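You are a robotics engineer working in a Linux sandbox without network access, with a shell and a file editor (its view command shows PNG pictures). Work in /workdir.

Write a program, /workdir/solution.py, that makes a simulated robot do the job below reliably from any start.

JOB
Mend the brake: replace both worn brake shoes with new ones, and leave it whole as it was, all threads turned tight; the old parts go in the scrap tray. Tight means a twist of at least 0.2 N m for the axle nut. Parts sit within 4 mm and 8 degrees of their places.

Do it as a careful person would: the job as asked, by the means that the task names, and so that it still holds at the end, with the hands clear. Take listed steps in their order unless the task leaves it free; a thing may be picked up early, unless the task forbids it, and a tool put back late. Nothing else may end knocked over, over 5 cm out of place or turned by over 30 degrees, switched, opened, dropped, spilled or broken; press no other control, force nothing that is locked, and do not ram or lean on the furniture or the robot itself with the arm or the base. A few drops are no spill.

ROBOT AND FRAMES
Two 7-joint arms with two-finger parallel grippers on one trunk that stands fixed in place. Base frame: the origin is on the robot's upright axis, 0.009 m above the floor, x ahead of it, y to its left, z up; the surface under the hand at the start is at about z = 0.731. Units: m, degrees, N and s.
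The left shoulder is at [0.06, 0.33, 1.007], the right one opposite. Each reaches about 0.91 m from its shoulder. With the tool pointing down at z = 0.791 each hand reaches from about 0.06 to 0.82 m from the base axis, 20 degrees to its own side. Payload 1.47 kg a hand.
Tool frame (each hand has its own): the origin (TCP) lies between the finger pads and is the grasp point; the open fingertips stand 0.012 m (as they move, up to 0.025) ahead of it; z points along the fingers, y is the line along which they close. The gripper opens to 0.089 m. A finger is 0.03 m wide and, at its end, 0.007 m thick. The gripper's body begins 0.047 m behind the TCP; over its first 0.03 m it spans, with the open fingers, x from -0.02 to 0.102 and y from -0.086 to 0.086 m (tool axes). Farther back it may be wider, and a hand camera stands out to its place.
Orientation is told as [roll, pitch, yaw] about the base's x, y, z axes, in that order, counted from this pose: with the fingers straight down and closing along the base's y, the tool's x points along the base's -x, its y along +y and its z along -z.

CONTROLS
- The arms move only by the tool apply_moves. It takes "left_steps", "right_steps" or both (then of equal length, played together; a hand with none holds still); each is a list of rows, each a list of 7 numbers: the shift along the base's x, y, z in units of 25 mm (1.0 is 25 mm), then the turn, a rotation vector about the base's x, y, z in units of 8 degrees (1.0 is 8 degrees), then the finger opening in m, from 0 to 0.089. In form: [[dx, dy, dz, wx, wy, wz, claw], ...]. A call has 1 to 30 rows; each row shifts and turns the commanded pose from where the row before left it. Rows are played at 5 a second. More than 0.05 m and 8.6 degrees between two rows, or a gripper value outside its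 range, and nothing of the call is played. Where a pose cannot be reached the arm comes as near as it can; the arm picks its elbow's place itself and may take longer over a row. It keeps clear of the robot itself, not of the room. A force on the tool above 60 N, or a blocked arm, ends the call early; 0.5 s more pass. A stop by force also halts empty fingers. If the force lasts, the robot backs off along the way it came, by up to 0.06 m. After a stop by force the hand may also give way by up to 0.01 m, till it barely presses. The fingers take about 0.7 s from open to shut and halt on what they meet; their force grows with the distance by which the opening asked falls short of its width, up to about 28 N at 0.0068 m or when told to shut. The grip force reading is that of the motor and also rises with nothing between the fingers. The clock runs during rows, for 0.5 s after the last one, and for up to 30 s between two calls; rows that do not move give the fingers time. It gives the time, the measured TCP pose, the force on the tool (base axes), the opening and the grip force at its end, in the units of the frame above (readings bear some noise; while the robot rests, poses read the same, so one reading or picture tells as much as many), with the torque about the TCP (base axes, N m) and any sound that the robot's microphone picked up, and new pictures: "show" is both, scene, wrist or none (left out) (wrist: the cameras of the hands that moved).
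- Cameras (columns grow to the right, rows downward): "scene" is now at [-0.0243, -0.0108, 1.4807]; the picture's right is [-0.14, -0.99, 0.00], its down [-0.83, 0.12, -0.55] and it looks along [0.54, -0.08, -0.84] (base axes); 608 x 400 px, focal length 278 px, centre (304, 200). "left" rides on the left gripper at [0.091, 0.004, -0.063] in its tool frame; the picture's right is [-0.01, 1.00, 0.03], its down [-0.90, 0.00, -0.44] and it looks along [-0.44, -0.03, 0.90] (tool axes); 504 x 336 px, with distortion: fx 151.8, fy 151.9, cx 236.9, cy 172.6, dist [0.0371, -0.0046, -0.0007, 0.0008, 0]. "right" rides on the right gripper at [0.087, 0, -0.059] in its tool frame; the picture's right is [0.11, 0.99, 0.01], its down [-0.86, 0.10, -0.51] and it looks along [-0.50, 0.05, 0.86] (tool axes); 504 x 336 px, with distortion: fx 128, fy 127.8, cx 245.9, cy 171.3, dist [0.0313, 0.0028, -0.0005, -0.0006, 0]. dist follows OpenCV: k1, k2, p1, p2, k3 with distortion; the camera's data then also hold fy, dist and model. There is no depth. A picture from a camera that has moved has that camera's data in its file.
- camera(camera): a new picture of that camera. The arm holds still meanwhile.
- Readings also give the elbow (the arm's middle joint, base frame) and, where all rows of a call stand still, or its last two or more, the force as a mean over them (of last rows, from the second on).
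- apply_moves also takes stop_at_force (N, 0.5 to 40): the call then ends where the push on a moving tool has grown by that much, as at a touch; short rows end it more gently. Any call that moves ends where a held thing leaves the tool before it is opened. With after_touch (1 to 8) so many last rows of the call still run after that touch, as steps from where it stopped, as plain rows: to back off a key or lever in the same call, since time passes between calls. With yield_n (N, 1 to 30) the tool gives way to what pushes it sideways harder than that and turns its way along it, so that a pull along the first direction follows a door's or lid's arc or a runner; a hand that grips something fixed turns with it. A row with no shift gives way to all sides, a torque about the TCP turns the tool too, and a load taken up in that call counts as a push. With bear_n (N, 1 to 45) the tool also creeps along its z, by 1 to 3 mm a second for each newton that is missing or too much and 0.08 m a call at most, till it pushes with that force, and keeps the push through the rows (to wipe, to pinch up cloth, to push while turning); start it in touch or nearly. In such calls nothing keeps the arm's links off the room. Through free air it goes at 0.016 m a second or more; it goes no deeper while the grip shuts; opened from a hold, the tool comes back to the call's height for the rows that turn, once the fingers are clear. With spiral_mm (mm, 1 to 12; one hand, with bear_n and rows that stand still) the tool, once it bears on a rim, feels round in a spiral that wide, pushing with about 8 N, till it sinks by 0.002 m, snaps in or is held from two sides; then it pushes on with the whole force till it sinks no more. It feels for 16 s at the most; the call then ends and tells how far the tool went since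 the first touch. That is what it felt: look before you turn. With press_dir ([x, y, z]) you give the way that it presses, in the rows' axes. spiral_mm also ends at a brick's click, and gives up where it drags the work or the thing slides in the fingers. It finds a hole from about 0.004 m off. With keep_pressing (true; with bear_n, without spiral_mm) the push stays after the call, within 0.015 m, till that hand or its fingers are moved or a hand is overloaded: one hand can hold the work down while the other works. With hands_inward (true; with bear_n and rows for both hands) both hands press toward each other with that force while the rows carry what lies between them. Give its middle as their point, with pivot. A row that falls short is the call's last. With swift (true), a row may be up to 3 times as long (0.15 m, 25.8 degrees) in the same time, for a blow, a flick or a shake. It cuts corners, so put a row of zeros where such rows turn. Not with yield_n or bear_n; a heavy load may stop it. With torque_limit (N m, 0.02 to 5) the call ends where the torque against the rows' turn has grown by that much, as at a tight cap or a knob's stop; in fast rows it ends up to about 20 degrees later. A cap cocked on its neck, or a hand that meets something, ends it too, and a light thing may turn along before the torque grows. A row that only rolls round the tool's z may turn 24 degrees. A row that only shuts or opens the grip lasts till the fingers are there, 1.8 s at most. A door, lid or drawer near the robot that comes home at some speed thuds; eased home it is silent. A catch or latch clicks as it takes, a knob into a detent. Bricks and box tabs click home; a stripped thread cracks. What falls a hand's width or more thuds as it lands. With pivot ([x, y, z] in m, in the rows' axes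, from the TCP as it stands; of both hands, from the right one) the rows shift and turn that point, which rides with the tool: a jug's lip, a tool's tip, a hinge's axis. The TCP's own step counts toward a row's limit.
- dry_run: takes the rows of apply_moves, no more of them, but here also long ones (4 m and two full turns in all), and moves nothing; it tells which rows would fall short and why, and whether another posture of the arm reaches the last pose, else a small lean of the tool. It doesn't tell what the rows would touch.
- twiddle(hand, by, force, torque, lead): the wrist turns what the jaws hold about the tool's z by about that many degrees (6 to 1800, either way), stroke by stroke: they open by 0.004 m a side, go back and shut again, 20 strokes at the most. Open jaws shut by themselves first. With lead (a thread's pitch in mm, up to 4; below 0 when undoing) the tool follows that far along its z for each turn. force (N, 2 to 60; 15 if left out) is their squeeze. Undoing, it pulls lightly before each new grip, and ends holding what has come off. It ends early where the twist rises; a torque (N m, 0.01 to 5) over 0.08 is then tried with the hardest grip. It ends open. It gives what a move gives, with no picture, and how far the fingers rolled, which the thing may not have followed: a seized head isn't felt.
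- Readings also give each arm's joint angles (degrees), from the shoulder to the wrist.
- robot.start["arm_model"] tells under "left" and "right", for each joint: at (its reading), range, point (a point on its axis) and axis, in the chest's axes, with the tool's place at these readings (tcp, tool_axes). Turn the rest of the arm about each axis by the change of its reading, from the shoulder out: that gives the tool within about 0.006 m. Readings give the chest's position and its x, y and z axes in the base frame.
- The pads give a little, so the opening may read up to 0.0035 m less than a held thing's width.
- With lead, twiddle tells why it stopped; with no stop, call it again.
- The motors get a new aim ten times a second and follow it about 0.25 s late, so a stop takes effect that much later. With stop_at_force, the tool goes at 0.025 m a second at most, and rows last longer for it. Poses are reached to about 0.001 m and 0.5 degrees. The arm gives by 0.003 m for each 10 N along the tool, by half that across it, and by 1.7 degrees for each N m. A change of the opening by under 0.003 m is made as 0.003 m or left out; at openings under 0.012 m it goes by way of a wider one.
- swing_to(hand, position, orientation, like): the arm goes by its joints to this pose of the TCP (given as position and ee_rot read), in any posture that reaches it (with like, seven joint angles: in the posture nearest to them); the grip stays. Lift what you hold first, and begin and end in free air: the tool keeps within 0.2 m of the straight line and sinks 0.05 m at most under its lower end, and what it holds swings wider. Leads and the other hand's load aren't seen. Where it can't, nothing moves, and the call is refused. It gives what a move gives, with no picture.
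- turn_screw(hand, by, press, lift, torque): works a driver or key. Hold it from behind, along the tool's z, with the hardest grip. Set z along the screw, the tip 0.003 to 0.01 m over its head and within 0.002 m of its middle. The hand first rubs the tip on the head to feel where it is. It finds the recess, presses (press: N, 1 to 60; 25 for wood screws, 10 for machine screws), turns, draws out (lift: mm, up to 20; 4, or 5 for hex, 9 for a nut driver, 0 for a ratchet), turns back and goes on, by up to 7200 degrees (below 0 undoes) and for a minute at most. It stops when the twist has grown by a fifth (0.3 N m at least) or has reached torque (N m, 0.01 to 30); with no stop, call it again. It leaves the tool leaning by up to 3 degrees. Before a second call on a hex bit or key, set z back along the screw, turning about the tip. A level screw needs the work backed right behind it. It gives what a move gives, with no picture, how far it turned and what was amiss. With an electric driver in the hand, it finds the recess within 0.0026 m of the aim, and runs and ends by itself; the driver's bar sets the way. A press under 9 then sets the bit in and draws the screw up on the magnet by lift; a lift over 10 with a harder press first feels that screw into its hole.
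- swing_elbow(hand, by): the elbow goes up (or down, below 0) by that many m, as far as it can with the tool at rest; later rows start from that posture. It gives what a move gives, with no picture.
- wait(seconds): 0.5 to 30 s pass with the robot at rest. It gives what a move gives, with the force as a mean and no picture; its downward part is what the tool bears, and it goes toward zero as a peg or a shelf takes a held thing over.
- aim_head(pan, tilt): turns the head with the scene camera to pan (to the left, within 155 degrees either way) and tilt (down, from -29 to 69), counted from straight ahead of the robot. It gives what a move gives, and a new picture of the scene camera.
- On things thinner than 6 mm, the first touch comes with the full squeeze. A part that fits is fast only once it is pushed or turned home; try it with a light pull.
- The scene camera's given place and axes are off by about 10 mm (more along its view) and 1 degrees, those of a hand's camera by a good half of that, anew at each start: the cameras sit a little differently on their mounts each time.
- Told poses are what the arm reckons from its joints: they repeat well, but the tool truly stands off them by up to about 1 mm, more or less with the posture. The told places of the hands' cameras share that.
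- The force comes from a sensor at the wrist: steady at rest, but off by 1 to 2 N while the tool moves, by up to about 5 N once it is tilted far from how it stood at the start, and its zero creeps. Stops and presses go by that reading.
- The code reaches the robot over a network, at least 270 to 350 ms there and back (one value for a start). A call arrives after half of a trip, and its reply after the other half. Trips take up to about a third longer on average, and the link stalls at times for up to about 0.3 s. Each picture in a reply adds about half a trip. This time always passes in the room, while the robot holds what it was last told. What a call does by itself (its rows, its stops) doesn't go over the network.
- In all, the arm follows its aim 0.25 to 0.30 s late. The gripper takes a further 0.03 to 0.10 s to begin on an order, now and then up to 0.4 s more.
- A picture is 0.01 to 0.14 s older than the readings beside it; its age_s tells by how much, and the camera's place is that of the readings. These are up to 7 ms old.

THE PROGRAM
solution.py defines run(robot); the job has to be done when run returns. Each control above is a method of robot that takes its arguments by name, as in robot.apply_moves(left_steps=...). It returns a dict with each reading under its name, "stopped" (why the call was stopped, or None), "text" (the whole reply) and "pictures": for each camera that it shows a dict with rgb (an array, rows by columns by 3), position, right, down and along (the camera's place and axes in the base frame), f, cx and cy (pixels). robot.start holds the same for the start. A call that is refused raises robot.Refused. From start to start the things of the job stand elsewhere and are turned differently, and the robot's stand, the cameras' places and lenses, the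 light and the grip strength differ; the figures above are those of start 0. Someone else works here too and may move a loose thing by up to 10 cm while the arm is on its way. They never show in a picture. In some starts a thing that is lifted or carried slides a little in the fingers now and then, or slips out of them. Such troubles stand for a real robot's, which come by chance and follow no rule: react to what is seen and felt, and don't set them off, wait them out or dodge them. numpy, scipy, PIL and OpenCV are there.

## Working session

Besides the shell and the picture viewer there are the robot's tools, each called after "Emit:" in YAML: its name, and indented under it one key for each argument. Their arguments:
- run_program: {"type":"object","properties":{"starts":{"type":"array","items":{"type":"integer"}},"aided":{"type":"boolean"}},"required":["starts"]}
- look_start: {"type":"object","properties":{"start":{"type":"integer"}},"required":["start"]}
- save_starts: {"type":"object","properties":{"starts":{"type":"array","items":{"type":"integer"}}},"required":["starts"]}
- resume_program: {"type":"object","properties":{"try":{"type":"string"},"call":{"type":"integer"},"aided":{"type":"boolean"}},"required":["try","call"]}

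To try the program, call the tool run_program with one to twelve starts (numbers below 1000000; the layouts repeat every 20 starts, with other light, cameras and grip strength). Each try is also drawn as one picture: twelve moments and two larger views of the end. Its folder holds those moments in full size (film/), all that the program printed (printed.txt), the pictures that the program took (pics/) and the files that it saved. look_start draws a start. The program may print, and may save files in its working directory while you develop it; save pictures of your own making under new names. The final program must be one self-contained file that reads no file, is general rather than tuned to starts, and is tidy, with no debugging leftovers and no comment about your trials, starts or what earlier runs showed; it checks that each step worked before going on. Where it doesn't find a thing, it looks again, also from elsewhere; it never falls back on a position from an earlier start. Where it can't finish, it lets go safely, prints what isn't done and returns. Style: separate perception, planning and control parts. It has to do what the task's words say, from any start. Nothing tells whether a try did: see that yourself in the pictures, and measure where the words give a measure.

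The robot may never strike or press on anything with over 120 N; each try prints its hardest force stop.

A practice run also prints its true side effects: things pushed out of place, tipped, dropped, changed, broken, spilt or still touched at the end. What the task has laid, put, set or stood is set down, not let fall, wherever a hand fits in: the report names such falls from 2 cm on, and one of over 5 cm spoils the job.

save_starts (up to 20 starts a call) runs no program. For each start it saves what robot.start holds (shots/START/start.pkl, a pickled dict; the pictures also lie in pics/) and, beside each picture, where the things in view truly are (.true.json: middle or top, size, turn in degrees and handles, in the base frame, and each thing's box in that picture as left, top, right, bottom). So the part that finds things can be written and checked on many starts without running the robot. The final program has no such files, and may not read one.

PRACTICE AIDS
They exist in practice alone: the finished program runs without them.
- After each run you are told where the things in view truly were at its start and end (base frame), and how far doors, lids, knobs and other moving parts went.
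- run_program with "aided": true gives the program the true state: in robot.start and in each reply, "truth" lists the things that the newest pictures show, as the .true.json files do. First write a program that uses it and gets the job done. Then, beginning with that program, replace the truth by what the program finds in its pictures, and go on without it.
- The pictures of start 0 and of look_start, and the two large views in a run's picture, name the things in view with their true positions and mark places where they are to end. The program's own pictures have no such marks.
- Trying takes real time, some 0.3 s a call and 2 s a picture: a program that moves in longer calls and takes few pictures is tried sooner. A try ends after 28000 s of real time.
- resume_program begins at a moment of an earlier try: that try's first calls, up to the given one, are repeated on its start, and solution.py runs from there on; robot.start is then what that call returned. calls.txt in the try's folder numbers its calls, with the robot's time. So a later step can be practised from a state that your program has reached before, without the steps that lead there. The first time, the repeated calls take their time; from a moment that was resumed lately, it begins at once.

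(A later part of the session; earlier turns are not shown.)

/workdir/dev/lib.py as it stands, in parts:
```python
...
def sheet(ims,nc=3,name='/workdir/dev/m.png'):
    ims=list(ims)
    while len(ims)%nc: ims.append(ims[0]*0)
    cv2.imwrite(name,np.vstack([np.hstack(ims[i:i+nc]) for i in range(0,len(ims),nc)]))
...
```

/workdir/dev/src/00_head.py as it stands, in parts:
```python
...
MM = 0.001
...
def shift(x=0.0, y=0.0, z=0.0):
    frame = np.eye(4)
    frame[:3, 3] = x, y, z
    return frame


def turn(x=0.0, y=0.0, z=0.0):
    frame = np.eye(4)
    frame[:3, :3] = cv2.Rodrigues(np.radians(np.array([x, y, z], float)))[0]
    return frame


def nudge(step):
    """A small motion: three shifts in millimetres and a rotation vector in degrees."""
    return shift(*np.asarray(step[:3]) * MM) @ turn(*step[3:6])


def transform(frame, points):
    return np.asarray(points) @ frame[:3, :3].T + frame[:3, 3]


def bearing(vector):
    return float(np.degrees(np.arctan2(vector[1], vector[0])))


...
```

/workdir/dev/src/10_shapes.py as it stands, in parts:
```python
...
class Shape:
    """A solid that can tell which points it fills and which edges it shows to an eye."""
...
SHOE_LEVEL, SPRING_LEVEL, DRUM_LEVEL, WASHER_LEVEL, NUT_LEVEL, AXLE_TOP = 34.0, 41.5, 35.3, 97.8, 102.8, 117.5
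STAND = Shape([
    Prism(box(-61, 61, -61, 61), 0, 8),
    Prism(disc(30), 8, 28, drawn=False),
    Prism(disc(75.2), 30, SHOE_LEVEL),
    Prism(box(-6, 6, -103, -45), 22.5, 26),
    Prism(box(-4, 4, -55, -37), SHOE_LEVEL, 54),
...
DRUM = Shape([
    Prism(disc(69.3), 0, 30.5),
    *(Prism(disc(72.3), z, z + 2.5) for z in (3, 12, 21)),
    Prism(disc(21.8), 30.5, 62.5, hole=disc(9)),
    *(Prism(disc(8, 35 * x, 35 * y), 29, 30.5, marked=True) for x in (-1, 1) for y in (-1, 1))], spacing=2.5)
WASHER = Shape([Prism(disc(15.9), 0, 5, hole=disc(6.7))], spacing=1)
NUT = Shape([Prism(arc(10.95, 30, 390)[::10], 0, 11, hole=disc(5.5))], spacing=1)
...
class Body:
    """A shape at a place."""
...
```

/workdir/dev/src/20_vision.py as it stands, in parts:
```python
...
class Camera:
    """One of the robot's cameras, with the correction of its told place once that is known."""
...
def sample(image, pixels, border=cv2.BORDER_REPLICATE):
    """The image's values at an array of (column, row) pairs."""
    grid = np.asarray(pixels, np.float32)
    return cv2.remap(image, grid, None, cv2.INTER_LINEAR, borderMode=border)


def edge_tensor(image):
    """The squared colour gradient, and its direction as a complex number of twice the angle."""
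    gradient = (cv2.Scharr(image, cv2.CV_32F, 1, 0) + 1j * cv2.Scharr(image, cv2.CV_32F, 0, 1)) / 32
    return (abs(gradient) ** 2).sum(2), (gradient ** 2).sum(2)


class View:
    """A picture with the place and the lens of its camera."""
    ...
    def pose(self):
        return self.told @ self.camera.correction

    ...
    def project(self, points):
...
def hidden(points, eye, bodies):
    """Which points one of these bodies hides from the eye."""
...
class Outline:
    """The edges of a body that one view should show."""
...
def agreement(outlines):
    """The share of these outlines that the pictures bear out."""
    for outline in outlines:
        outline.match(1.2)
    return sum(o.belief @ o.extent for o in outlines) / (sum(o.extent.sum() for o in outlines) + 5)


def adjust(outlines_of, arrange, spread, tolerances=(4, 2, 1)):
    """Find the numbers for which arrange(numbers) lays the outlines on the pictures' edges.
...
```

Emit:
run_program:
  starts: [0,1,2,3,4,5,6,7,8,9]
  aided: true

```text
start 0: the program ran to its end; ended at 112 s after 66 calls; force stops 0; side effects: none; picture: runs/014_start0/film.png
truly, at the start (base frame, m): new brake shoe middle [0.349, -0.26, 0.743], turned -124.0 degrees; new brake shoe middle [0.379, -0.156, 0.743], turned -112.0 degrees; ribbed alloy drum middle [0.483, 0.0, 0.797], turned -92.0 degrees; axle washer middle [0.483, 0.0, 0.83], turned -92.0 degrees; axle nut middle [0.483, 0.0, 0.84], turned 61.0 degrees; scrap top [0.485, 0.204, 0.735], turned -104.0 degrees; scrap tray middle [0.485, 0.204, 0.744], turned -104.0 degrees; cylinder barrel middle [0.336, -0.381, 0.77], turned -101.0 degrees; cylinder head middle [0.513, -0.348, 0.753], turned -82.0 degrees
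truly, at the end (base frame, m): new brake shoe middle [0.349, -0.26, 0.743], turned -124.0 degrees; new brake shoe middle [0.379, -0.156, 0.743], turned -112.0 degrees; ribbed alloy drum middle [0.483, 0.0, 0.797], turned -92.0 degrees; axle washer middle [0.483, 0.0, 0.83], turned -92.0 degrees; axle nut middle [0.483, 0.0, 0.84], turned 61.0 degrees; scrap top [0.485, 0.204, 0.735], turned -104.0 degrees; head washer middle [0.333, -0.493, 0.762], turned -92.0 degrees; head washer middle [0.332, -0.541, 0.762], turned -92.0 degrees; cylinder barrel middle [0.336, -0.381, 0.77], turned -101.0 degrees; head washer middle [0.33, -0.589, 0.762], turned -92.0 degrees; spark plug middle [0.38, -0.59, 0.773], turned -92.0 degrees; reed valve middle [0.378, -0.686, 0.753], turned -92.0 degrees; cylinder head middle [0.513, -0.348, 0.753], turned -82.0 degrees
left z 0.7309 [(np.float64(729.9), 0.1), (np.float64(730.2), 0.0), (np.float64(729.9), 0.3), (np.float64(730.0), 0.2)]
right z 0.7309 [(np.float64(730.1), 0.6), (np.float64(730.1), 0.3), (np.float64(730.1), 0.5), (np.float64(730.1), -0.3)]

start 1: the program ran to its end; ended at 116 s after 66 calls; force stops 0; side effects: none; picture: runs/014_start1/film.png
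truly, at the start (base frame, m): new brake shoe middle [0.562, -0.285, 0.756], turned -84.0 degrees; new brake shoe middle [0.393, -0.12, 0.756], turned -82.0 degrees; ribbed alloy drum middle [0.508, -0.027, 0.81], turned -95.0 degrees; axle washer middle [0.508, -0.027, 0.844], turned -95.0 degrees; axle nut middle [0.508, -0.027, 0.854], turned 36.0 degrees; scrap top [0.519, 0.182, 0.748], turned -109.0 degrees; scrap tray middle [0.519, 0.182, 0.759], turned -109.0 degrees; cylinder barrel middle [0.379, -0.347, 0.784], turned -92.0 degrees
truly, at the end (base frame, m): new brake shoe middle [0.562, -0.285, 0.756], turned -84.0 degrees; new brake shoe middle [0.393, -0.12, 0.756], turned -82.0 degrees; ribbed alloy drum middle [0.508, -0.027, 0.81], turned -95.0 degrees; axle washer middle [0.508, -0.027, 0.844], turned -95.0 degrees; axle nut middle [0.508, -0.027, 0.854], turned 36.0 degrees; scrap top [0.519, 0.182, 0.748], turned -109.0 degrees; head washer middle [0.326, -0.509, 0.776], turned -95.0 degrees; head washer middle [0.321, -0.557, 0.776], turned -95.0 degrees; head washer middle [0.317, -0.604, 0.776], turned -95.0 degrees; spark plug middle [0.367, -0.609, 0.787], turned -95.0 degrees; cylinder barrel middle [0.379, -0.347, 0.784], turned -92.0 degrees; cylinder head middle [0.504, -0.462, 0.766], turned -115.0 degrees; reed valve middle [0.358, -0.705, 0.766], turned -95.0 degrees
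left z 0.7437 [(np.float64(743.9), 0.1), (np.float64(743.8), 0.1), (np.float64(743.9), 0.9), (np.float64(743.8), 0.1)]
right z 0.7437 [(np.float64(743.9), 0.4), (np.float64(744.0), 0.1), (np.float64(744.2), -0.2), (np.float64(744.0), 0.5)]

start 2: the program ran to its end; ended at 113 s after 67 calls; force stops 0; side effects: none; picture: runs/014_start2/film.png
truly, at the start (base frame, m): new brake shoe middle [0.482, -0.306, 0.752], turned -54.0 degrees; new brake shoe middle [0.454, -0.206, 0.752], turned -88.0 degrees; ribbed alloy drum middle [0.433, -0.068, 0.805], turned -90.0 degrees; axle washer middle [0.433, -0.068, 0.838], turned -90.0 degrees; axle nut middle [0.433, -0.068, 0.848], turned -51.0 degrees; scrap top [0.424, 0.139, 0.744], turned -98.0 degrees; scrap tray middle [0.424, 0.139, 0.754], turned -98.0 degrees; cylinder barrel middle [0.285, -0.468, 0.78], turned -78.0 degrees; brake leaflet middle [0.69, -0.141, 0.864], turned -100.0 degrees; cylinder head middle [0.54, -0.471, 0.762], turned -67.0 degrees; dowel pin middle [0.347, -0.565, 0.764], turned -90.0 degrees; head washer middle [0.297, -0.565, 0.772], turned -90.0 degrees
truly, at the end (base frame, m): new brake shoe middle [0.482, -0.306, 0.752], turned -54.0 degrees; new brake shoe middle [0.454, -0.206, 0.752], turned -88.0 degrees; ribbed alloy drum middle [0.433, -0.068, 0.805], turned -90.0 degrees; axle washer middle [0.433, -0.068, 0.838], turned -90.0 degrees; axle nut middle [0.433, -0.068, 0.848], turned -51.0 degrees; scrap top [0.424, 0.139, 0.744], turned -98.0 degrees; cylinder barrel middle [0.285, -0.468, 0.78], turned -78.0 degrees; head washer middle [0.297, -0.565, 0.772], turned -90.0 degrees; head washer middle [0.297, -0.613, 0.772], turned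 -90.0 degrees; head washer middle [0.297, -0.661, 0.772], turned -90.0 degrees; spark plug middle [0.347, -0.661, 0.783], turned -90.0 degrees; cylinder head middle [0.54, -0.471, 0.762], turned -67.0 degrees; reed valve middle [0.347, -0.757, 0.762], turned -90.0 degrees
left z 0.7404 [(np.float64(740.0), 0.5), (np.float64(739.8), 0.2), (np.float64(739.7), 0.1), (np.float64(739.7), 0.3)]
right z 0.7404 [(np.float64(739.7), 0.1), (np.float64(739.7), 0.2), (np.float64(739.6), -0.1), (np.float64(739.9), -0.3)]

start 3: the program ran to its end; ended at 116 s after 68 calls; force stops 0; side effects: none; picture: runs/014_start3/film.png
truly, at the start (base frame, m): new brake shoe middle [0.406, -0.155, 0.759], turned -119.0 degrees; new brake shoe middle [0.471, -0.047, 0.759], turned -71.0 degrees; ribbed alloy drum middle [0.546, 0.099, 0.812], turned -89.0 degrees; axle washer middle [0.546, 0.099, 0.845], turned -89.0 degrees; axle nut middle [0.546, 0.099, 0.854], turned 44.0 degrees; scrap top [0.52, 0.311, 0.751], turned -100.0 degrees; cylinder barrel middle [0.446, -0.278, 0.788], turned -64.0 degrees; scrap tray middle [0.52, 0.311, 0.761], turned -100.0 degrees; cylinder head middle [0.613, -0.223, 0.769], turned -74.0 degrees; head washer middle [0.414, -0.4, 0.779], turned -89.0 degrees; head washer middle [0.415, -0.448, 0.779], turned -89.0 degrees
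truly, at the end (base frame, m): new brake shoe middle [0.406, -0.155, 0.759], turned -119.0 degrees; new brake shoe middle [0.471, -0.047, 0.759], turned -71.0 degrees; ribbed alloy drum middle [0.546, 0.099, 0.812], turned -89.0 degrees; axle washer middle [0.546, 0.099, 0.845], turned -89.0 degrees; axle nut middle [0.546, 0.099, 0.854], turned 44.0 degrees; scrap top [0.52, 0.311, 0.751], turned -100.0 degrees; head washer middle [0.415, -0.496, 0.779], turned -89.0 degrees; head washer middle [0.415, -0.448, 0.779], turned -89.0 degrees; head washer middle [0.414, -0.4, 0.779], turned -89.0 degrees; spark plug middle [0.465, -0.495, 0.79], turned -89.0 degrees; dowel pin middle [0.465, -0.447, 0.771], turned -89.0 degrees; dowel pin middle [0.464, -0.399, 0.771], turned -89.0 degrees; reed valve middle [0.466, -0.591, 0.769], turned -89.0 degrees; cylinder barrel middle [0.446, -0.278, 0.788], turned -64.0 degrees; scrap tray middle [0.52, 0.311, 0.761], turned -100.0 degrees
left z 0.7467 [(np.float64(746.8), 0.2), (np.float64(746.8), 0.5), (np.float64(746.8), 0.2), (np.float64(746.6), -0.1)]
right z 0.7467 [(np.float64(746.7), 0.3), (np.float64(746.6), 0.1), (np.float64(746.8), 0.4), (np.float64(746.9), 0.8)]

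start 4: the program ran to its end; ended at 118 s after 67 calls; force stops 0; side effects: none; picture: runs/014_start4/film.png
truly, at the start (base frame, m): new brake shoe middle [0.457, -0.208, 0.752], turned 76.0 degrees; new brake shoe middle [0.603, -0.104, 0.752], turned -65.0 degrees; ribbed alloy drum middle [0.576, 0.042, 0.807], turned -94.0 degrees; axle washer middle [0.576, 0.042, 0.84], turned -94.0 degrees; axle nut middle [0.576, 0.042, 0.852], turned -80.0 degrees; scrap top [0.587, 0.241, 0.745], turned -91.0 degrees; cylinder barrel middle [0.454, -0.335, 0.783], turned -94.0 degrees; head washer middle [0.406, -0.444, 0.772], turned -94.0 degrees; dowel pin middle [0.456, -0.448, 0.765], turned -94.0 degrees; scrap tray middle [0.587, 0.241, 0.756], turned -91.0 degrees; cylinder head middle [0.652, -0.319, 0.763], turned -135.0 degrees; head washer middle [0.403, -0.492, 0.772], turned -94.0 degrees; dowel pin middle [0.452, -0.496, 0.765], turned -94.0 degrees; head washer middle [0.399, -0.54, 0.772], turned -94.0 degrees; spark plug middle [0.449, -0.544, 0.783], turned -94.0 degrees
truly, at the end (base frame, m): new brake shoe middle [0.457, -0.208, 0.752], turned 76.0 degrees; new brake shoe middle [0.603, -0.104, 0.752], turned -65.0 degrees; ribbed alloy drum middle [0.576, 0.042, 0.807], turned -94.0 degrees; axle washer middle [0.576, 0.042, 0.84], turned -94.0 degrees; axle nut middle [0.576, 0.042, 0.852], turned -80.0 degrees; scrap top [0.587, 0.241, 0.745], turned -91.0 degrees; head washer middle [0.403, -0.492, 0.772], turned -94.0 degrees; head washer middle [0.399, -0.54, 0.772], turned -94.0 degrees; head washer middle [0.406, -0.444, 0.772], turned -94.0 degrees; spark plug middle [0.449, -0.544, 0.783], turned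 -94.0 degrees; dowel pin middle [0.456, -0.448, 0.765], turned -94.0 degrees; cylinder barrel middle [0.454, -0.335, 0.783], turned -94.0 degrees; reed valve middle [0.443, -0.639, 0.763], turned -94.0 degrees
left z 0.7409 [(np.float64(740.0), 0.4), (np.float64(740.2), 0.4), (np.float64(739.9), 0.2), (np.float64(739.9), 0.5)]
right z 0.7409 [(np.float64(740.3), 0.1), (np.float64(740.2), 0.1), (np.float64(740.2), 0.1), (np.float64(740.2), 0.3)]

start 5: the program ran to its end; ended at 115 s after 66 calls; force stops 0; side effects: none; picture: runs/014_start5/film.png
truly, at the start (base frame, m): new brake shoe middle [0.481, -0.27, 0.745], turned 139.0 degrees; new brake shoe middle [0.462, -0.156, 0.745], turned -95.0 degrees; ribbed alloy drum middle [0.48, -0.046, 0.796], turned -99.0 degrees; axle washer middle [0.48, -0.046, 0.827], turned -99.0 degrees; axle nut middle [0.48, -0.046, 0.836], turned -124.0 degrees; scrap top [0.498, 0.154, 0.737], turned -107.0 degrees; cylinder barrel middle [0.358, -0.43, 0.772], turned -64.0 degrees; scrap tray middle [0.498, 0.154, 0.747], turned -107.0 degrees; cylinder head middle [0.502, -0.444, 0.756], turned -85.0 degrees; dowel pin middle [0.321, -0.524, 0.758], turned -99.0 degrees; head washer middle [0.271, -0.517, 0.765], turned -99.0 degrees
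truly, at the end (base frame, m): new brake shoe middle [0.481, -0.27, 0.745], turned 139.0 degrees; new brake shoe middle [0.462, -0.156, 0.745], turned -95.0 degrees; ribbed alloy drum middle [0.48, -0.046, 0.796], turned -99.0 degrees; axle washer middle [0.48, -0.046, 0.827], turned -99.0 degrees; axle nut middle [0.48, -0.046, 0.836], turned -124.0 degrees; scrap top [0.498, 0.154, 0.737], turned -107.0 degrees; head washer middle [0.271, -0.517, 0.765], turned -99.0 degrees; cylinder barrel middle [0.358, -0.43, 0.772], turned -64.0 degrees; head washer middle [0.264, -0.564, 0.765], turned -99.0 degrees; spark plug middle [0.306, -0.619, 0.776], turned -99.0 degrees; head washer middle [0.257, -0.612, 0.765], turned -99.0 degrees; cylinder head middle [0.502, -0.444, 0.756], turned -85.0 degrees; reed valve middle [0.292, -0.714, 0.756], turned -99.0 degrees
left z 0.7342 [(np.float64(733.7), 0.1), (np.float64(733.5), 0.6), (np.float64(733.5), 0.4), (np.float64(733.7), 0.6)]
right z 0.7342 [(np.float64(733.4), 0.7), (np.float64(733.3), 0.6), (np.float64(733.3), 0.4), (np.float64(733.4), 0.6)]

start 6: the program ran to its end; ended at 124 s after 69 calls; force stops 0; side effects: none; picture: runs/014_start6/film.png
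truly, at the start (base frame, m): new brake shoe middle [0.547, -0.081, 0.761], turned 25.0 degrees; new brake shoe middle [0.429, 0.016, 0.761], turned -70.0 degrees; ribbed alloy drum middle [0.498, 0.147, 0.814], turned -79.0 degrees; axle washer middle [0.498, 0.147, 0.846], turned -79.0 degrees; axle nut middle [0.498, 0.147, 0.856], turned 37.0 degrees; scrap top [0.468, 0.346, 0.753], turned -94.0 degrees; scrap tray middle [0.468, 0.346, 0.763], turned -94.0 degrees; cylinder barrel middle [0.472, -0.208, 0.788], turned -62.0 degrees; head washer middle [0.462, -0.367, 0.781], turned -79.0 degrees
truly, at the end (base frame, m): new brake shoe middle [0.547, -0.081, 0.761], turned 25.0 degrees; new brake shoe middle [0.429, 0.016, 0.761], turned -70.0 degrees; ribbed alloy drum middle [0.498, 0.147, 0.814], turned -79.0 degrees; axle washer middle [0.498, 0.147, 0.846], turned -79.0 degrees; axle nut middle [0.498, 0.147, 0.856], turned 37.0 degrees; scrap top [0.468, 0.346, 0.753], turned -94.0 degrees; head washer middle [0.481, -0.461, 0.781], turned -79.0 degrees; head washer middle [0.472, -0.414, 0.781], turned -79.0 degrees; head washer middle [0.462, -0.367, 0.781], turned -79.0 degrees; spark plug middle [0.53, -0.451, 0.792], turned -79.0 degrees; dowel pin middle [0.521, -0.404, 0.773], turned -79.0 degrees; scrap tray middle [0.468, 0.346, 0.763], turned -94.0 degrees; reed valve middle [0.549, -0.545, 0.771], turned -79.0 degrees
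left z 0.7489 [(np.float64(748.9), 0.4), (np.float64(748.8), 0.2), (np.float64(748.6), 0.2), (np.float64(748.8), -0.2)]
right z 0.7489 [(np.float64(749.1), 0.1), (np.float64(748.9), 0.2), (np.float64(748.9), 0.1), (np.float64(748.7), 0.0)]

start 7: the program ran to its end; ended at 120 s after 67 calls; force stops 0; side effects: none; picture: runs/014_start7/film.png
truly, at the start (base frame, m): new brake shoe middle [0.592, -0.2, 0.743], turned -106.0 degrees; new brake shoe middle [0.467, -0.095, 0.743], turned -89.0 degrees; ribbed alloy drum middle [0.564, 0.056, 0.796], turned -103.0 degrees; axle washer middle [0.564, 0.056, 0.829], turned -103.0 degrees; axle nut middle [0.564, 0.056, 0.84], turned 119.0 degrees; scrap top [0.586, 0.255, 0.735], turned -91.0 degrees; cylinder barrel middle [0.372, -0.247, 0.769], turned -56.0 degrees; scrap tray middle [0.586, 0.255, 0.746], turned -91.0 degrees; head washer middle [0.323, -0.4, 0.763], turned -103.0 degrees; dowel pin middle [0.372, -0.41, 0.755], turned -103.0 degrees
truly, at the end (base frame, m): new brake shoe middle [0.592, -0.2, 0.743], turned -106.0 degrees; new brake shoe middle [0.467, -0.095, 0.743], turned -89.0 degrees; ribbed alloy drum middle [0.564, 0.056, 0.796], turned -103.0 degrees; axle washer middle [0.564, 0.056, 0.829], turned -103.0 degrees; axle nut middle [0.564, 0.056, 0.84], turned 119.0 degrees; scrap top [0.586, 0.255, 0.735], turned -91.0 degrees; head washer middle [0.302, -0.493, 0.763], turned -103.0 degrees; spark plug middle [0.351, -0.504, 0.774], turned -103.0 degrees; head washer middle [0.312, -0.446, 0.763], turned -103.0 degrees; head washer middle [0.323, -0.4, 0.763], turned -103.0 degrees; dowel pin middle [0.361, -0.457, 0.755], turned -103.0 degrees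; dowel pin middle [0.372, -0.41, 0.755], turned -103.0 degrees; reed valve middle [0.33, -0.598, 0.753], turned -103.0 degrees; cylinder barrel middle [0.372, -0.247, 0.769], turned -56.0 degrees; cylinder head middle [0.536, -0.383, 0.753], turned -97.0 degrees
left z 0.7314 [(np.float64(730.6), 0.3), (np.float64(730.5), 0.6), (np.float64(730.7), 0.4), (np.float64(730.6), 0.5)]
right z 0.7314 [(np.float64(730.8), 0.4), (np.float64(730.8), 0.3), (np.float64(730.7), 0.3), (np.float64(730.7), 0.7)]

start 8: the program crashed; ended at 81 s after 45 calls; force stops 0; side effects: none; picture: runs/014_start8/film.png
truly, at the start (base frame, m): new brake shoe middle [0.641, -0.199, 0.756], turned -83.0 degrees; new brake shoe middle [0.659, -0.059, 0.756], turned -93.0 degrees; ribbed alloy drum middle [0.655, 0.073, 0.81], turned -75.0 degrees; axle washer middle [0.655, 0.073, 0.844], turned -75.0 degrees; axle nut middle [0.655, 0.073, 0.855], turned -110.0 degrees; scrap top [0.612, 0.273, 0.748], turned -63.0 degrees
truly, at the end (base frame, m): new brake shoe middle [0.641, -0.199, 0.756], turned -83.0 degrees; new brake shoe middle [0.659, -0.059, 0.756], turned -93.0 degrees; ribbed alloy drum middle [0.655, 0.073, 0.81], turned -75.0 degrees; axle washer middle [0.655, 0.073, 0.844], turned -75.0 degrees; axle nut middle [0.655, 0.073, 0.855], turned -110.0 degrees; scrap top [0.612, 0.273, 0.748], turned -63.0 degrees; scrap tray middle [0.612, 0.273, 0.757], turned -63.0 degrees; cylinder barrel middle [0.63, -0.344, 0.781], turned -71.0 degrees; brake leaflet middle [0.937, 0.071, 0.88], turned -57.0 degrees; cylinder head middle [0.804, -0.337, 0.766], turned -85.0 degrees
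left z 0.7437 [(np.float64(743.3), 0.0), (np.float64(743.4), 0.0), (np.float64(743.2), 0.7), (np.float64(743.2), 0.2)]
Traceback (most recent call last):
  File "solution.py", line 647, in run
    a.grip(w); a.travel(shift(*B[:3,3])@turn(z=k.outward(B)+roll)@DOWN,clear-0.01); shot(robot,a,'cal')
               ~~~~~~~~^^^^^^^^^^^^^^^^^^^^^^^^^^^^^^^^^^^^^^^^^^^^^^^^^^^^^^^^^^^
  File "solution.py", line 618, in travel
    self.swing(pose)
    ~~~~~~~~~~^^^^^^
  File "solution.py", line 603, in swing
    reply = self.robot.swing_to(hand=self.side, position=target[:3, 3].tolist(), orientation=angles.tolist(),
Refused: it found no way there; nothing moved

start 9: the program ran to its end; ended at 116 s after 66 calls; force stops 0; side effects: none; picture: runs/014_start9/film.png
truly, at the start (base frame, m): new brake shoe middle [0.532, -0.266, 0.748], turned 76.0 degrees; new brake shoe middle [0.31, -0.119, 0.748], turned -65.0 degrees; ribbed alloy drum middle [0.401, -0.002, 0.8], turned -91.0 degrees; axle washer middle [0.401, -0.002, 0.833], turned -91.0 degrees; axle nut middle [0.401, -0.002, 0.842], turned 44.0 degrees; scrap top [0.396, 0.218, 0.741], turned -91.0 degrees; scrap tray middle [0.396, 0.218, 0.75], turned -91.0 degrees; brake leaflet middle [0.683, 0.045, 0.864], turned -81.0 degrees; cylinder barrel middle [0.275, -0.378, 0.777], turned -71.0 degrees
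truly, at the end (base frame, m): new brake shoe middle [0.532, -0.266, 0.748], turned 76.0 degrees; new brake shoe middle [0.31, -0.119, 0.748], turned -65.0 degrees; ribbed alloy drum middle [0.401, -0.002, 0.8], turned -91.0 degrees; axle washer middle [0.401, -0.002, 0.833], turned -91.0 degrees; axle nut middle [0.401, -0.002, 0.842], turned 44.0 degrees; scrap top [0.396, 0.218, 0.741], turned -91.0 degrees; head washer middle [0.26, -0.497, 0.769], turned -91.0 degrees; head washer middle [0.259, -0.545, 0.769], turned -91.0 degrees; cylinder barrel middle [0.275, -0.378, 0.777], turned -71.0 degrees; spark plug middle [0.309, -0.594, 0.78], turned -91.0 degrees; head washer middle [0.259, -0.593, 0.769], turned -91.0 degrees; reed valve middle [0.308, -0.69, 0.759], turned -91.0 degrees; cylinder head middle [0.512, -0.424, 0.759], turned -66.0 degrees
left z 0.7374 [(np.float64(736.4), 0.3), (np.float64(736.6), 0.7), (np.float64(736.5), 0.8), (np.float64(736.7), 0.4)]
right z 0.7374 [(np.float64(737.1), 0.0), (np.float64(736.9), -0.1), (np.float64(737.1), 0.5), (np.float64(736.9), 1.0)]
```

Emit:
run_program:
  starts: [10,11,12,13,14,15,16,17,19]
  aided: true

```text
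start 10: the program ran to its end; ended at 123 s after 70 calls; force stops 0; side effects: none; picture: runs/015_start10/film.png
truly, at the start (base frame, m): new brake shoe middle [0.676, -0.208, 0.742], turned 10.0 degrees; new brake shoe middle [0.585, -0.107, 0.742], turned -64.0 degrees; ribbed alloy drum middle [0.609, 0.016, 0.796], turned -75.0 degrees; axle washer middle [0.609, 0.016, 0.829], turned -75.0 degrees; axle nut middle [0.609, 0.016, 0.84], turned -84.0 degrees; scrap top [0.568, 0.218, 0.735], turned -73.0 degrees; scrap tray middle [0.568, 0.218, 0.745], turned -73.0 degrees; cylinder barrel middle [0.581, -0.359, 0.77], turned -108.0 degrees
truly, at the end (base frame, m): new brake shoe middle [0.676, -0.208, 0.742], turned 10.0 degrees; new brake shoe middle [0.585, -0.107, 0.742], turned -64.0 degrees; ribbed alloy drum middle [0.609, 0.016, 0.796], turned -75.0 degrees; axle washer middle [0.609, 0.016, 0.829], turned -75.0 degrees; axle nut middle [0.609, 0.016, 0.84], turned -84.0 degrees; scrap top [0.568, 0.218, 0.735], turned -73.0 degrees
left z 0.7304 [(np.float64(730.1), 0.2), (np.float64(729.9), 0.2), (np.float64(730.1), 0.3), (np.float64(730.2), 0.0)]
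right z 0.7304 [(np.float64(730.3), 0.5), (np.float64(730.1), 0.2), (np.float64(730.3), 0.4), (np.float64(730.2), 0.1)]

start 11: the program ran to its end; ended at 118 s after 68 calls; force stops 0; side effects: none; picture: runs/015_start11/film.png
truly, at the start (base frame, m): new brake shoe middle [0.514, -0.4, 0.761], turned 108.0 degrees; new brake shoe middle [0.441, -0.276, 0.761], turned -74.0 degrees; ribbed alloy drum middle [0.512, -0.137, 0.815], turned -102.0 degrees; axle washer middle [0.512, -0.137, 0.848], turned -102.0 degrees; axle nut middle [0.512, -0.137, 0.858], turned -146.0 degrees; scrap top [0.567, 0.062, 0.753], turned -103.0 degrees; cylinder barrel middle [0.309, -0.497, 0.788], turned -117.0 degrees; cylinder head middle [0.535, -0.517, 0.771], turned -55.0 degrees; dowel pin middle [0.326, -0.606, 0.773], turned -102.0 degrees; head washer middle [0.277, -0.596, 0.78], turned -102.0 degrees; scrap tray middle [0.567, 0.062, 0.763], turned -103.0 degrees; dowel pin middle [0.316, -0.653, 0.773], turned -102.0 degrees; head washer middle [0.267, -0.643, 0.78], turned -102.0 degrees; spark plug middle [0.306, -0.7, 0.792], turned -102.0 degrees
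truly, at the end (base frame, m): new brake shoe middle [0.514, -0.4, 0.761], turned 108.0 degrees; new brake shoe middle [0.441, -0.276, 0.761], turned -74.0 degrees; ribbed alloy drum middle [0.512, -0.137, 0.815], turned -102.0 degrees; axle washer middle [0.512, -0.137, 0.848], turned -102.0 degrees; axle nut middle [0.512, -0.137, 0.858], turned -146.0 degrees; scrap top [0.567, 0.062, 0.753], turned -103.0 degrees; cylinder barrel middle [0.309, -0.497, 0.788], turned -117.0 degrees; head washer middle [0.277, -0.596, 0.78], turned -102.0 degrees; head washer middle [0.267, -0.643, 0.78], turned -102.0 degrees; head washer middle [0.257, -0.69, 0.78], turned -102.0 degrees; spark plug middle [0.306, -0.7, 0.792], turned -102.0 degrees; cylinder head middle [0.535, -0.517, 0.771], turned -55.0 degrees; reed valve middle [0.287, -0.794, 0.771], turned -102.0 degrees
left z 0.7489 [(np.float64(748.8), 0.6), (np.float64(748.7), 0.6), (np.float64(748.7), 0.8), (np.float64(748.8), 1.0)]
right z 0.7489 [(np.float64(748.3), 0.6), (np.float64(748.2), 0.7), (np.float64(748.2), 0.6), (np.float64(748.4), 0.5)]

start 12: the program ran to its end; ended at 115 s after 66 calls; force stops 0; side effects: none; picture: runs/015_start12/film.png
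truly, at the start (base frame, m): new brake shoe middle [0.527, -0.206, 0.742], turned -107.0 degrees; new brake shoe middle [0.505, -0.109, 0.742], turned -81.0 degrees; ribbed alloy drum middle [0.449, 0.025, 0.794], turned -87.0 degrees; axle washer middle [0.449, 0.025, 0.826], turned -87.0 degrees; axle nut middle [0.449, 0.025, 0.837], turned -82.0 degrees; scrap top [0.434, 0.235, 0.735], turned -78.0 degrees; scrap tray middle [0.434, 0.235, 0.746], turned -78.0 degrees; cylinder barrel middle [0.356, -0.363, 0.769], turned -76.0 degrees; brake leaflet middle [0.729, 0.036, 0.866], turned -74.0 degrees
truly, at the end (base frame, m): new brake shoe middle [0.527, -0.206, 0.742], turned -107.0 degrees; new brake shoe middle [0.505, -0.109, 0.742], turned -81.0 degrees; ribbed alloy drum middle [0.449, 0.025, 0.794], turned -87.0 degrees; axle washer middle [0.449, 0.025, 0.826], turned -87.0 degrees; axle nut middle [0.449, 0.025, 0.837], turned -82.0 degrees; scrap top [0.434, 0.235, 0.735], turned -78.0 degrees; head washer middle [0.341, -0.479, 0.762], turned -87.0 degrees; head washer middle [0.344, -0.527, 0.762], turned -87.0 degrees; head washer middle [0.347, -0.575, 0.762], turned -87.0 degrees; spark plug middle [0.397, -0.572, 0.773], turned -87.0 degrees; cylinder barrel middle [0.356, -0.363, 0.769], turned -76.0 degrees; reed valve middle [0.402, -0.668, 0.753], turned -87.0 degrees
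left z 0.7304 [(np.float64(730.7), 0.1), (np.float64(730.7), 0.6), (np.float64(730.7), 0.0), (np.float64(730.7), 0.2)]
right z 0.7304 [(np.float64(730.2), 0.7), (np.float64(730.4), 0.5), (np.float64(730.2), 0.3), (np.float64(730.1), 1.0)]

start 13: the program ran to its end; ended at 117 s after 68 calls; force stops 0; side effects: none; picture: runs/015_start13/film.png
truly, at the start (base frame, m): new brake shoe middle [0.438, -0.237, 0.754], turned 64.0 degrees; new brake shoe middle [0.605, -0.101, 0.754], turned -75.0 degrees; ribbed alloy drum middle [0.538, -0.002, 0.805], turned -82.0 degrees; axle washer middle [0.538, -0.002, 0.836], turned -82.0 degrees; axle nut middle [0.538, -0.002, 0.845], turned -98.0 degrees; scrap top [0.517, 0.199, 0.746], turned -73.0 degrees; scrap tray middle [0.517, 0.199, 0.756], turned -73.0 degrees; cylinder barrel middle [0.529, -0.363, 0.785], turned -112.0 degrees
truly, at the end (base frame, m): new brake shoe middle [0.438, -0.237, 0.754], turned 64.0 degrees; new brake shoe middle [0.605, -0.101, 0.754], turned -75.0 degrees; ribbed alloy drum middle [0.538, -0.002, 0.805], turned -82.0 degrees; axle washer middle [0.538, -0.002, 0.836], turned -82.0 degrees; axle nut middle [0.538, -0.002, 0.845], turned -98.0 degrees; scrap top [0.517, 0.199, 0.746], turned -73.0 degrees; head washer middle [0.472, -0.513, 0.774], turned -82.0 degrees; head washer middle [0.478, -0.561, 0.774], turned -82.0 degrees; head washer middle [0.485, -0.608, 0.774], turned -82.0 degrees; dowel pin middle [0.521, -0.506, 0.767], turned -82.0 degrees; dowel pin middle [0.528, -0.554, 0.767], turned -82.0 degrees; cylinder barrel middle [0.529, -0.363, 0.785], turned -112.0 degrees; spark plug middle [0.534, -0.602, 0.785], turned -82.0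 degrees
left z 0.7422 [(np.float64(741.9), 0.8), (np.float64(742.1), 0.3), (np.float64(742.2), 0.1), (np.float64(742.3), 0.6)]
right z 0.7422 [(np.float64(742.3), 0.1), (np.float64(742.3), 0.3), (np.float64(742.3), 0.1), (np.float64(742.4), 0.7)]

start 14: the program ran to its end; ended at 115 s after 66 calls; force stops 0; side effects: none; picture: runs/015_start14/film.png
truly, at the start (base frame, m): new brake shoe middle [0.48, -0.248, 0.754], turned -90.0 degrees; new brake shoe middle [0.425, -0.14, 0.754], turned -68.0 degrees; ribbed alloy drum middle [0.452, 0.007, 0.809], turned -89.0 degrees; axle washer middle [0.452, 0.007, 0.842], turned -89.0 degrees; axle nut middle [0.452, 0.007, 0.852], turned -3.0 degrees; scrap top [0.441, 0.219, 0.746], turned -92.0 degrees; scrap tray middle [0.441, 0.219, 0.756], turned -92.0 degrees; cylinder barrel middle [0.328, -0.385, 0.782], turned -85.0 degrees
truly, at the end (base frame, m): new brake shoe middle [0.48, -0.248, 0.754], turned -90.0 degrees; new brake shoe middle [0.425, -0.14, 0.754], turned -68.0 degrees; ribbed alloy drum middle [0.452, 0.007, 0.809], turned -89.0 degrees; axle washer middle [0.452, 0.007, 0.842], turned -89.0 degrees; axle nut middle [0.452, 0.007, 0.852], turned -3.0 degrees; scrap top [0.441, 0.219, 0.746], turned -92.0 degrees; head washer middle [0.323, -0.492, 0.774], turned -89.0 degrees; head washer middle [0.324, -0.54, 0.774], turned -89.0 degrees; cylinder barrel middle [0.328, -0.385, 0.782], turned -85.0 degrees; head washer middle [0.325, -0.588, 0.774], turned -89.0 degrees; spark plug middle [0.375, -0.588, 0.785], turned -89.0 degrees; reed valve middle [0.377, -0.684, 0.764], turned -89.0 degrees; cylinder head middle [0.484, -0.404, 0.764], turned -104.0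 degrees
left z 0.7427 [(np.float64(742.1), -0.1), (np.float64(742.4), 0.3), (np.float64(742.3), 0.7), (np.float64(742.4), 0.4)]
right z 0.7427 [(np.float64(741.2), 0.4), (np.float64(741.3), -0.2), (np.float64(741.2), 0.0), (np.float64(741.3), 0.1)]

start 15: the program ran to its end; ended at 118 s after 70 calls; force stops 0; side effects: none; picture: runs/015_start15/film.png
truly, at the start (base frame, m): new brake shoe middle [0.643, -0.228, 0.757], turned -69.0 degrees; new brake shoe middle [0.593, -0.114, 0.757], turned -72.0 degrees; ribbed alloy drum middle [0.581, 0.011, 0.811], turned -79.0 degrees; axle washer middle [0.581, 0.011, 0.845], turned -79.0 degrees; axle nut middle [0.581, 0.011, 0.855], turned -137.0 degrees; scrap top [0.537, 0.211, 0.749], turned -80.0 degrees; scrap tray middle [0.537, 0.211, 0.758], turned -80.0 degrees; cylinder barrel middle [0.554, -0.34, 0.786], turned -38.0 degrees
truly, at the end (base frame, m): new brake shoe middle [0.643, -0.228, 0.757], turned -69.0 degrees; new brake shoe middle [0.593, -0.114, 0.757], turned -72.0 degrees; ribbed alloy drum middle [0.581, 0.011, 0.811], turned -79.0 degrees; axle washer middle [0.581, 0.011, 0.845], turned -79.0 degrees; axle nut middle [0.581, 0.011, 0.855], turned -137.0 degrees; scrap top [0.537, 0.211, 0.749], turned -80.0 degrees; head washer middle [0.548, -0.55, 0.777], turned -79.0 degrees; head washer middle [0.557, -0.598, 0.777], turned -79.0 degrees; cylinder barrel middle [0.554, -0.34, 0.786], turned -38.0 degrees
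left z 0.7452 [(np.float64(744.9), 0.3), (np.float64(745.0), -0.1), (np.float64(745.2), 0.0), (np.float64(745.0), 0.2)]
right z 0.7452 [(np.float64(745.2), 0.3), (np.float64(745.2), 0.6), (np.float64(745.3), 0.5), (np.float64(745.3), 0.5)]

start 16: the program ran to its end; ended at 123 s after 69 calls; force stops 0; side effects: none; picture: runs/015_start16/film.png
truly, at the start (base frame, m): new brake shoe middle [0.589, -0.192, 0.759], turned 100.0 degrees; new brake shoe middle [0.631, -0.068, 0.759], turned -67.0 degrees; ribbed alloy drum middle [0.559, 0.043, 0.81], turned -75.0 degrees; axle washer middle [0.559, 0.043, 0.842], turned -75.0 degrees; axle nut middle [0.559, 0.043, 0.851], turned -53.0 degrees; scrap top [0.511, 0.245, 0.752], turned -72.0 degrees; scrap tray middle [0.511, 0.245, 0.763], turned -72.0 degrees
truly, at the end (base frame, m): new brake shoe middle [0.589, -0.192, 0.759], turned 100.0 degrees; new brake shoe middle [0.631, -0.068, 0.759], turned -67.0 degrees; ribbed alloy drum middle [0.559, 0.043, 0.81], turned -75.0 degrees; axle washer middle [0.559, 0.043, 0.842], turned -75.0 degrees; axle nut middle [0.559, 0.043, 0.851], turned -53.0 degrees; scrap top [0.511, 0.245, 0.752], turned -72.0 degrees; head washer middle [0.553, -0.472, 0.779], turned -75.0 degrees; head washer middle [0.565, -0.518, 0.779], turned -75.0 degrees; head washer middle [0.577, -0.565, 0.779], turned -75.0 degrees; cylinder barrel middle [0.552, -0.332, 0.789], turned -93.0 degrees
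left z 0.7479 [(np.float64(747.4), 0.4), (np.float64(747.6), 0.4), (np.float64(747.5), 0.5), (np.float64(747.5), 0.4)]
right z 0.7479 [(np.float64(747.0), 0.6), (np.float64(747.0), 0.5), (np.float64(747.0), 0.6), (np.float64(747.1), 0.9)]

start 17: the program ran to its end; ended at 117 s after 68 calls; force stops 0; side effects: none; picture: runs/015_start17/film.png
truly, at the start (base frame, m): new brake shoe middle [0.435, -0.191, 0.75], turned -20.0 degrees; new brake shoe middle [0.532, -0.079, 0.75], turned -105.0 degrees; ribbed alloy drum middle [0.51, 0.09, 0.801], turned -81.0 degrees; axle washer middle [0.51, 0.09, 0.832], turned -81.0 degrees; axle nut middle [0.51, 0.09, 0.842], turned 62.0 degrees; scrap top [0.492, 0.29, 0.742], turned -73.0 degrees; scrap tray middle [0.492, 0.29, 0.752], turned -73.0 degrees; cylinder barrel middle [0.5, -0.308, 0.777], turned -80.0 degrees
truly, at the end (base frame, m): new brake shoe middle [0.435, -0.191, 0.75], turned -20.0 degrees; new brake shoe middle [0.532, -0.079, 0.75], turned -105.0 degrees; ribbed alloy drum middle [0.51, 0.09, 0.801], turned -81.0 degrees; axle washer middle [0.51, 0.09, 0.832], turned -81.0 degrees; axle nut middle [0.51, 0.09, 0.842], turned 62.0 degrees; scrap top [0.492, 0.29, 0.742], turned -73.0 degrees; head washer middle [0.461, -0.469, 0.77], turned -81.0 degrees; head washer middle [0.454, -0.422, 0.77], turned -81.0 degrees; head washer middle [0.469, -0.517, 0.77], turned -81.0 degrees; spark plug middle [0.518, -0.509, 0.781], turned -81.0 degrees; dowel pin middle [0.511, -0.462, 0.763], turned -81.0 degrees; dowel pin middle [0.503, -0.414, 0.763], turned -81.0 degrees; cylinder barrel middle [0.5, -0.308, 0.777], turned -80.0 degrees; reed valve middle [0.533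, -0.604, 0.761], turned -81.0 degrees; scrap tray middle [0.492, 0.29, 0.752], turned -73.0 degrees
left z 0.7392 [(np.float64(738.2), 0.5), (np.float64(738.2), 0.4), (np.float64(738.2), 0.6), (np.float64(738.4), 0.5)]
right z 0.7392 [(np.float64(738.0), 0.6), (np.float64(738.0), 0.6), (np.float64(738.1), 0.7), (np.float64(738.0), 0.5)]

start 19: the program ran to its end; ended at 121 s after 67 calls; force stops 0; side effects: none; picture: runs/015_start19/film.png
truly, at the start (base frame, m): new brake shoe middle [0.605, -0.21, 0.756], turned 179.0 degrees; new brake shoe middle [0.439, -0.125, 0.756], turned -74.0 degrees; ribbed alloy drum middle [0.531, 0.028, 0.807], turned -86.0 degrees; axle washer middle [0.531, 0.028, 0.839], turned -86.0 degrees; axle nut middle [0.531, 0.028, 0.848], turned -96.0 degrees; scrap top [0.485, 0.238, 0.749], turned -69.0 degrees; scrap tray middle [0.485, 0.238, 0.759], turned -69.0 degrees; cylinder barrel middle [0.494, -0.367, 0.784], turned -69.0 degrees
truly, at the end (base frame, m): new brake shoe middle [0.605, -0.21, 0.756], turned 179.0 degrees; new brake shoe middle [0.439, -0.125, 0.756], turned -74.0 degrees; ribbed alloy drum middle [0.531, 0.028, 0.807], turned -86.0 degrees; axle washer middle [0.531, 0.028, 0.839], turned -86.0 degrees; axle nut middle [0.531, 0.028, 0.848], turned -96.0 degrees; scrap top [0.485, 0.238, 0.749], turned -69.0 degrees; head washer middle [0.431, -0.477, 0.776], turned -86.0 degrees; head washer middle [0.435, -0.525, 0.776], turned -86.0 degrees; head washer middle [0.438, -0.573, 0.776], turned -86.0 degrees; dowel pin middle [0.481, -0.474, 0.769], turned -86.0 degrees; dowel pin middle [0.485, -0.522, 0.769], turned -86.0 degrees; spark plug middle [0.488, -0.569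, 0.787], turned -86.0 degrees; cylinder barrel middle [0.494, -0.367, 0.784], turned -69.0 degrees; reed valve middle [0.495, -0.665, 0.767], turned -86.0 degrees
left z 0.7447 [(np.float64(743.7), 0.5), (np.float64(743.6), 0.1), (np.float64(743.7), 0.1), (np.float64(743.8), 0.2)]
right z 0.7447 [(np.float64(744.1), 0.6), (np.float64(744.0), 0.5), (np.float64(744.1), 0.5), (np.float64(744.0), 0.4)]
```

```bash
cd /workdir/dev && cat >> src/20_vision.py <<'E'
def search(body, attitudes, views, reach, cell, count=3):
    """The likeliest poses of a body among these attitudes, each shifted by up to reach in x and y.

    The pictures are flattened onto the levels of the body's edges, where a shift of the body is a
    plain shift of its outline. All attitudes stand at about the same place.
    """
    trials = [replace(body, pose=pose) for pose in attitudes]
    centre = np.mean([trial.middle[:2] for trial in trials], 0)
    steps = int(reach / cell)
    half = steps + int((body.shape.radius * np.max(body.scale) + 0.015
                        + max(norm(trial.middle[:2] - centre) for trial in trials)) / cell)
    ground = centre + np.stack(np.meshgrid(*[np.arange(-half, half + 1)] * 2), -1) * cell
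    size = 2 * steps + 1
    layers = {}

    def layer(view, level):
        if (view, level) not in layers:
            pixels = view.project(np.insert(ground, 2, level * cell, 2))
            seen = (sample(1 - view.finger_mask, pixels, cv2.BORDER_CONSTANT) > 0.99).astype(np.float32)
            flat = cv2.GaussianBlur(sample(view.image, pixels), (0, 0), 0.6)
            power, direction = edge_tensor(flat)
            lines = seen * direction / (power + (0.05 * (flat.mean(2) + 60)) ** 2)
            layers[view, level] = [cv2.GaussianBlur(np.ascontiguousarray(part), (0, 0), 0.7)
                                   for part in (lines.real, lines.imag, seen)]
        return layers[view, level]

    best, which = np.full((size, size), -1, np.float32), np.zeros((size, size), int)
    for number, trial in enumerate(trials):
        score, weight = np.zeros((2, size, size), np.float32)
        for view in views:
            rims = body.shape.rims[::max(1, round(1.5 * cell / MM / body.shape.spacing))]
            outside = transform(trial.placing, rims[:, 0] + Shape.SKIN * rims[:, 2])
            overhead = np.r_[centre, view.pose[2, 3]]
            rims = rims[~hidden(outside, view.pose[:3, 3] if reach < 0.06 else overhead, [trial])]
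            points, tangents = transform(trial.placing, rims[:, 0]), rims[:, 1] @ trial.pose[:3, :3].T
            corners = np.rint(np.c_[points[:, :2] - centre, points[:, 2]] / cell).astype(int)
            for (i, j, level), (x, y, _) in zip((corners + (half - steps, half - steps, 0)).tolist(), tangents.tolist()):
                cosine, sine, seen = (part[j:j + size, i:i + size] for part in layer(view, level))
                score += (y * y - x * x) * cosine - 2 * x * y * sine
                weight += seen + 0.2
        score /= weight + 1
        which[score > best] = number
        best = np.maximum(best, score)
    poses = []
    for _ in range(count):
        j, i = np.unravel_index(best.argmax(), best.shape)
        poses.append(shift((i - steps) * cell, (j - steps) * cell) @ attitudes[which[j, i]])
        cv2.circle(best, (int(i), int(j)), 5, -1, -1)
    return poses


def spun(body, pose, yaws):
    """A pose turned by each of these angles about the upright through the body's middle."""
    middle = replace(body, pose=pose).middle
    return [shift(*middle) @ turn(z=yaw) @ shift(*-middle) @ pose for yaw in yaws]


E
cat > data.py <<'E'
from lib import *
import glob,re
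def load(folder):
    L=pickle.load(open(folder+'/log.pkl','rb')); cams={}; vs=[]
    for e in L:
        if 'pic' not in e: continue
        c=cams.setdefault(e['cam'],Camera(e['cam'],e['bracket'])); v=View(e['pic'],c,e['opening']); v.tag=e['tag']; v.truth=e['truth']; v.e=e; vs.append(v)
    return vs,cams
def tr(vs,name):
    out={}
    for v in vs:
        for t in v.truth or []:
            if t['name']==name: out[t.get('tilt',0)>90]=t
    return [out[k] for k in sorted(out)]
SURV={int(re.search(r'start(\d+)',f).group(1)):f for f in glob.glob('/workdir/runs/01[345]_start*')}
E
cat > u2.py <<'E'
from data import *
ims=[]
BR=Shape([p for p in STAND.prisms[:4]]+[replace(p,foot=p.foot+z,top=p.top+z,hole=None) for sh,z in ((DRUM,DRUM_LEVEL),(WASHER,WASHER_LEVEL),(NUT,NUT_LEVEL+2)) for p in sh.prisms],2.5)
for s in range(20):
    vs,cams=load(SURV[s]); d=tr(vs,'ribbed alloy drum')[0]; t=time.time()
    b=Body(BR,shift(0.52,0,0.74)@turn(z=-90),0.965)
    P=search(b,[b.pose@turn(z=y) for y in range(-30,31,10)],vs[:1],0.35,0.003)
    res=[]
    for p in P:
        def arr(n): b.pose=p@nudge([n[0],n[1],0,0,0,n[2]]); b.scale=0.965*(1+n[3])
        mk=lambda:[Outline(vs[0],b)]
        adjust(mk,arr,[4,4,6,0.04],(2,1)); res.append((round(agreement(mk()),2),((b.pose[:2,3]-d['centre'][:2])*1000).round().tolist(),round(bearing(b.pose[:3,0])-d['yaw'])))
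    print(s,round(time.time()-t,1),[(float(a),b,c) for a,b,c in res])
    for v in (vs[1],vs[4],vs[-1]): ims.append(cv2.resize(v.image[:,:,::-1].astype('u1'),(252,168),interpolation=cv2.INTER_AREA))
sheet(ims,6)
E
python3 u2.py
```

```text
0 1.2 [(0.49, [-25.0, 5.0], 0), (0.36, [-35.0, 4.0], -1), (0.25, [-34.0, 16.0], -24)]
1 1.1 [(0.4, [10.0, -7.0], -8), (0.33, [-2.0, -4.0], 10), (0.25, [-135.0, -322.0], -14)]
2 1.1 [(0.49, [2.0, 3.0], 0), (0.36, [-6.0, 4.0], -29), (0.26, [355.0, -133.0], -19)]
3 1.1 [(0.39, [35.0, -2.0], 0), (0.26, [254.0, 177.0], -32), (0.32, [13.0, -5.0], 28)]
4 1.1 [(0.45, [1.0, -19.0], -1), (0.27, [-12.0, -8.0], -31), (0.35, [-13.0, -19.0], -2)]
5 1.1 [(0.49, [2.0, -11.0], 0), (0.35, [-7.0, -10.0], -19), (0.48, [4.0, -12.0], 0)]
6 0.9 [(0.48, [-2.0, 7.0], 0), (0.35, [-13.0, 6.0], -33), (0.25, [-29.0, -349.0], -21)]
7 1.0 [(0.44, [6.0, 4.0], 2), (0.33, [-7.0, 4.0], 0), (0.25, [-4.0, 26.0], 14)]
8 1.1 [(0.35, [22.0, 4.0], 7), (0.38, [15.0, 4.0], -45), (0.26, [-12.0, 1.0], -49)]
9 1.1 [(0.48, [-10.0, 22.0], 0), (0.33, [-22.0, 23.0], -1), (0.24, [391.0, 20.0], -8)]
10 0.9 [(0.47, [0.0, -3.0], 0), (0.37, [-7.0, -3.0], 2), (0.31, [15.0, -3.0], -3)]
11 0.9 [(0.46, [-9.0, 6.0], 0), (0.35, [-19.0, 8.0], 0), (0.34, [2.0, 4.0], 43)]
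12 1.0 [(0.49, [1.0, 0.0], 0), (0.34, [-8.0, 1.0], -25), (0.26, [419.0, 213.0], -14)]
13 1.1 [(0.48, [3.0, -5.0], 0), (0.37, [-5.0, -4.0], 10), (0.37, [13.0, -4.0], -13)]
14 1.0 [(0.46, [-4.0, -10.0], 1), (0.34, [-13.0, -9.0], -26), (0.24, [200.0, -96.0], 29)]
15 0.8 [(0.45, [-5.0, 16.0], 1), (0.35, [-15.0, 16.0], 14), (0.34, [7.0, 16.0], 1)]
16 0.8 [(0.44, [10.0, -14.0], 2), (0.4, [16.0, -14.0], -3), (0.31, [-3.0, -14.0], -35)]
17 0.9 [(0.47, [-11.0, -1.0], 0), (0.32, [-21.0, -2.0], -35), (0.38, [-3.0, 2.0], 0)]
18 0.8 [(0.46, [11.0, 6.0], 2), (0.26, [-14.0, 6.0], -44), (0.28, [-6.0, -256.0], -40)]
19 0.9 [(0.45, [10.0, 20.0], 2), (0.38, [6.0, 20.0], -19), (0.37, [22.0, 21.0], 1)]
```

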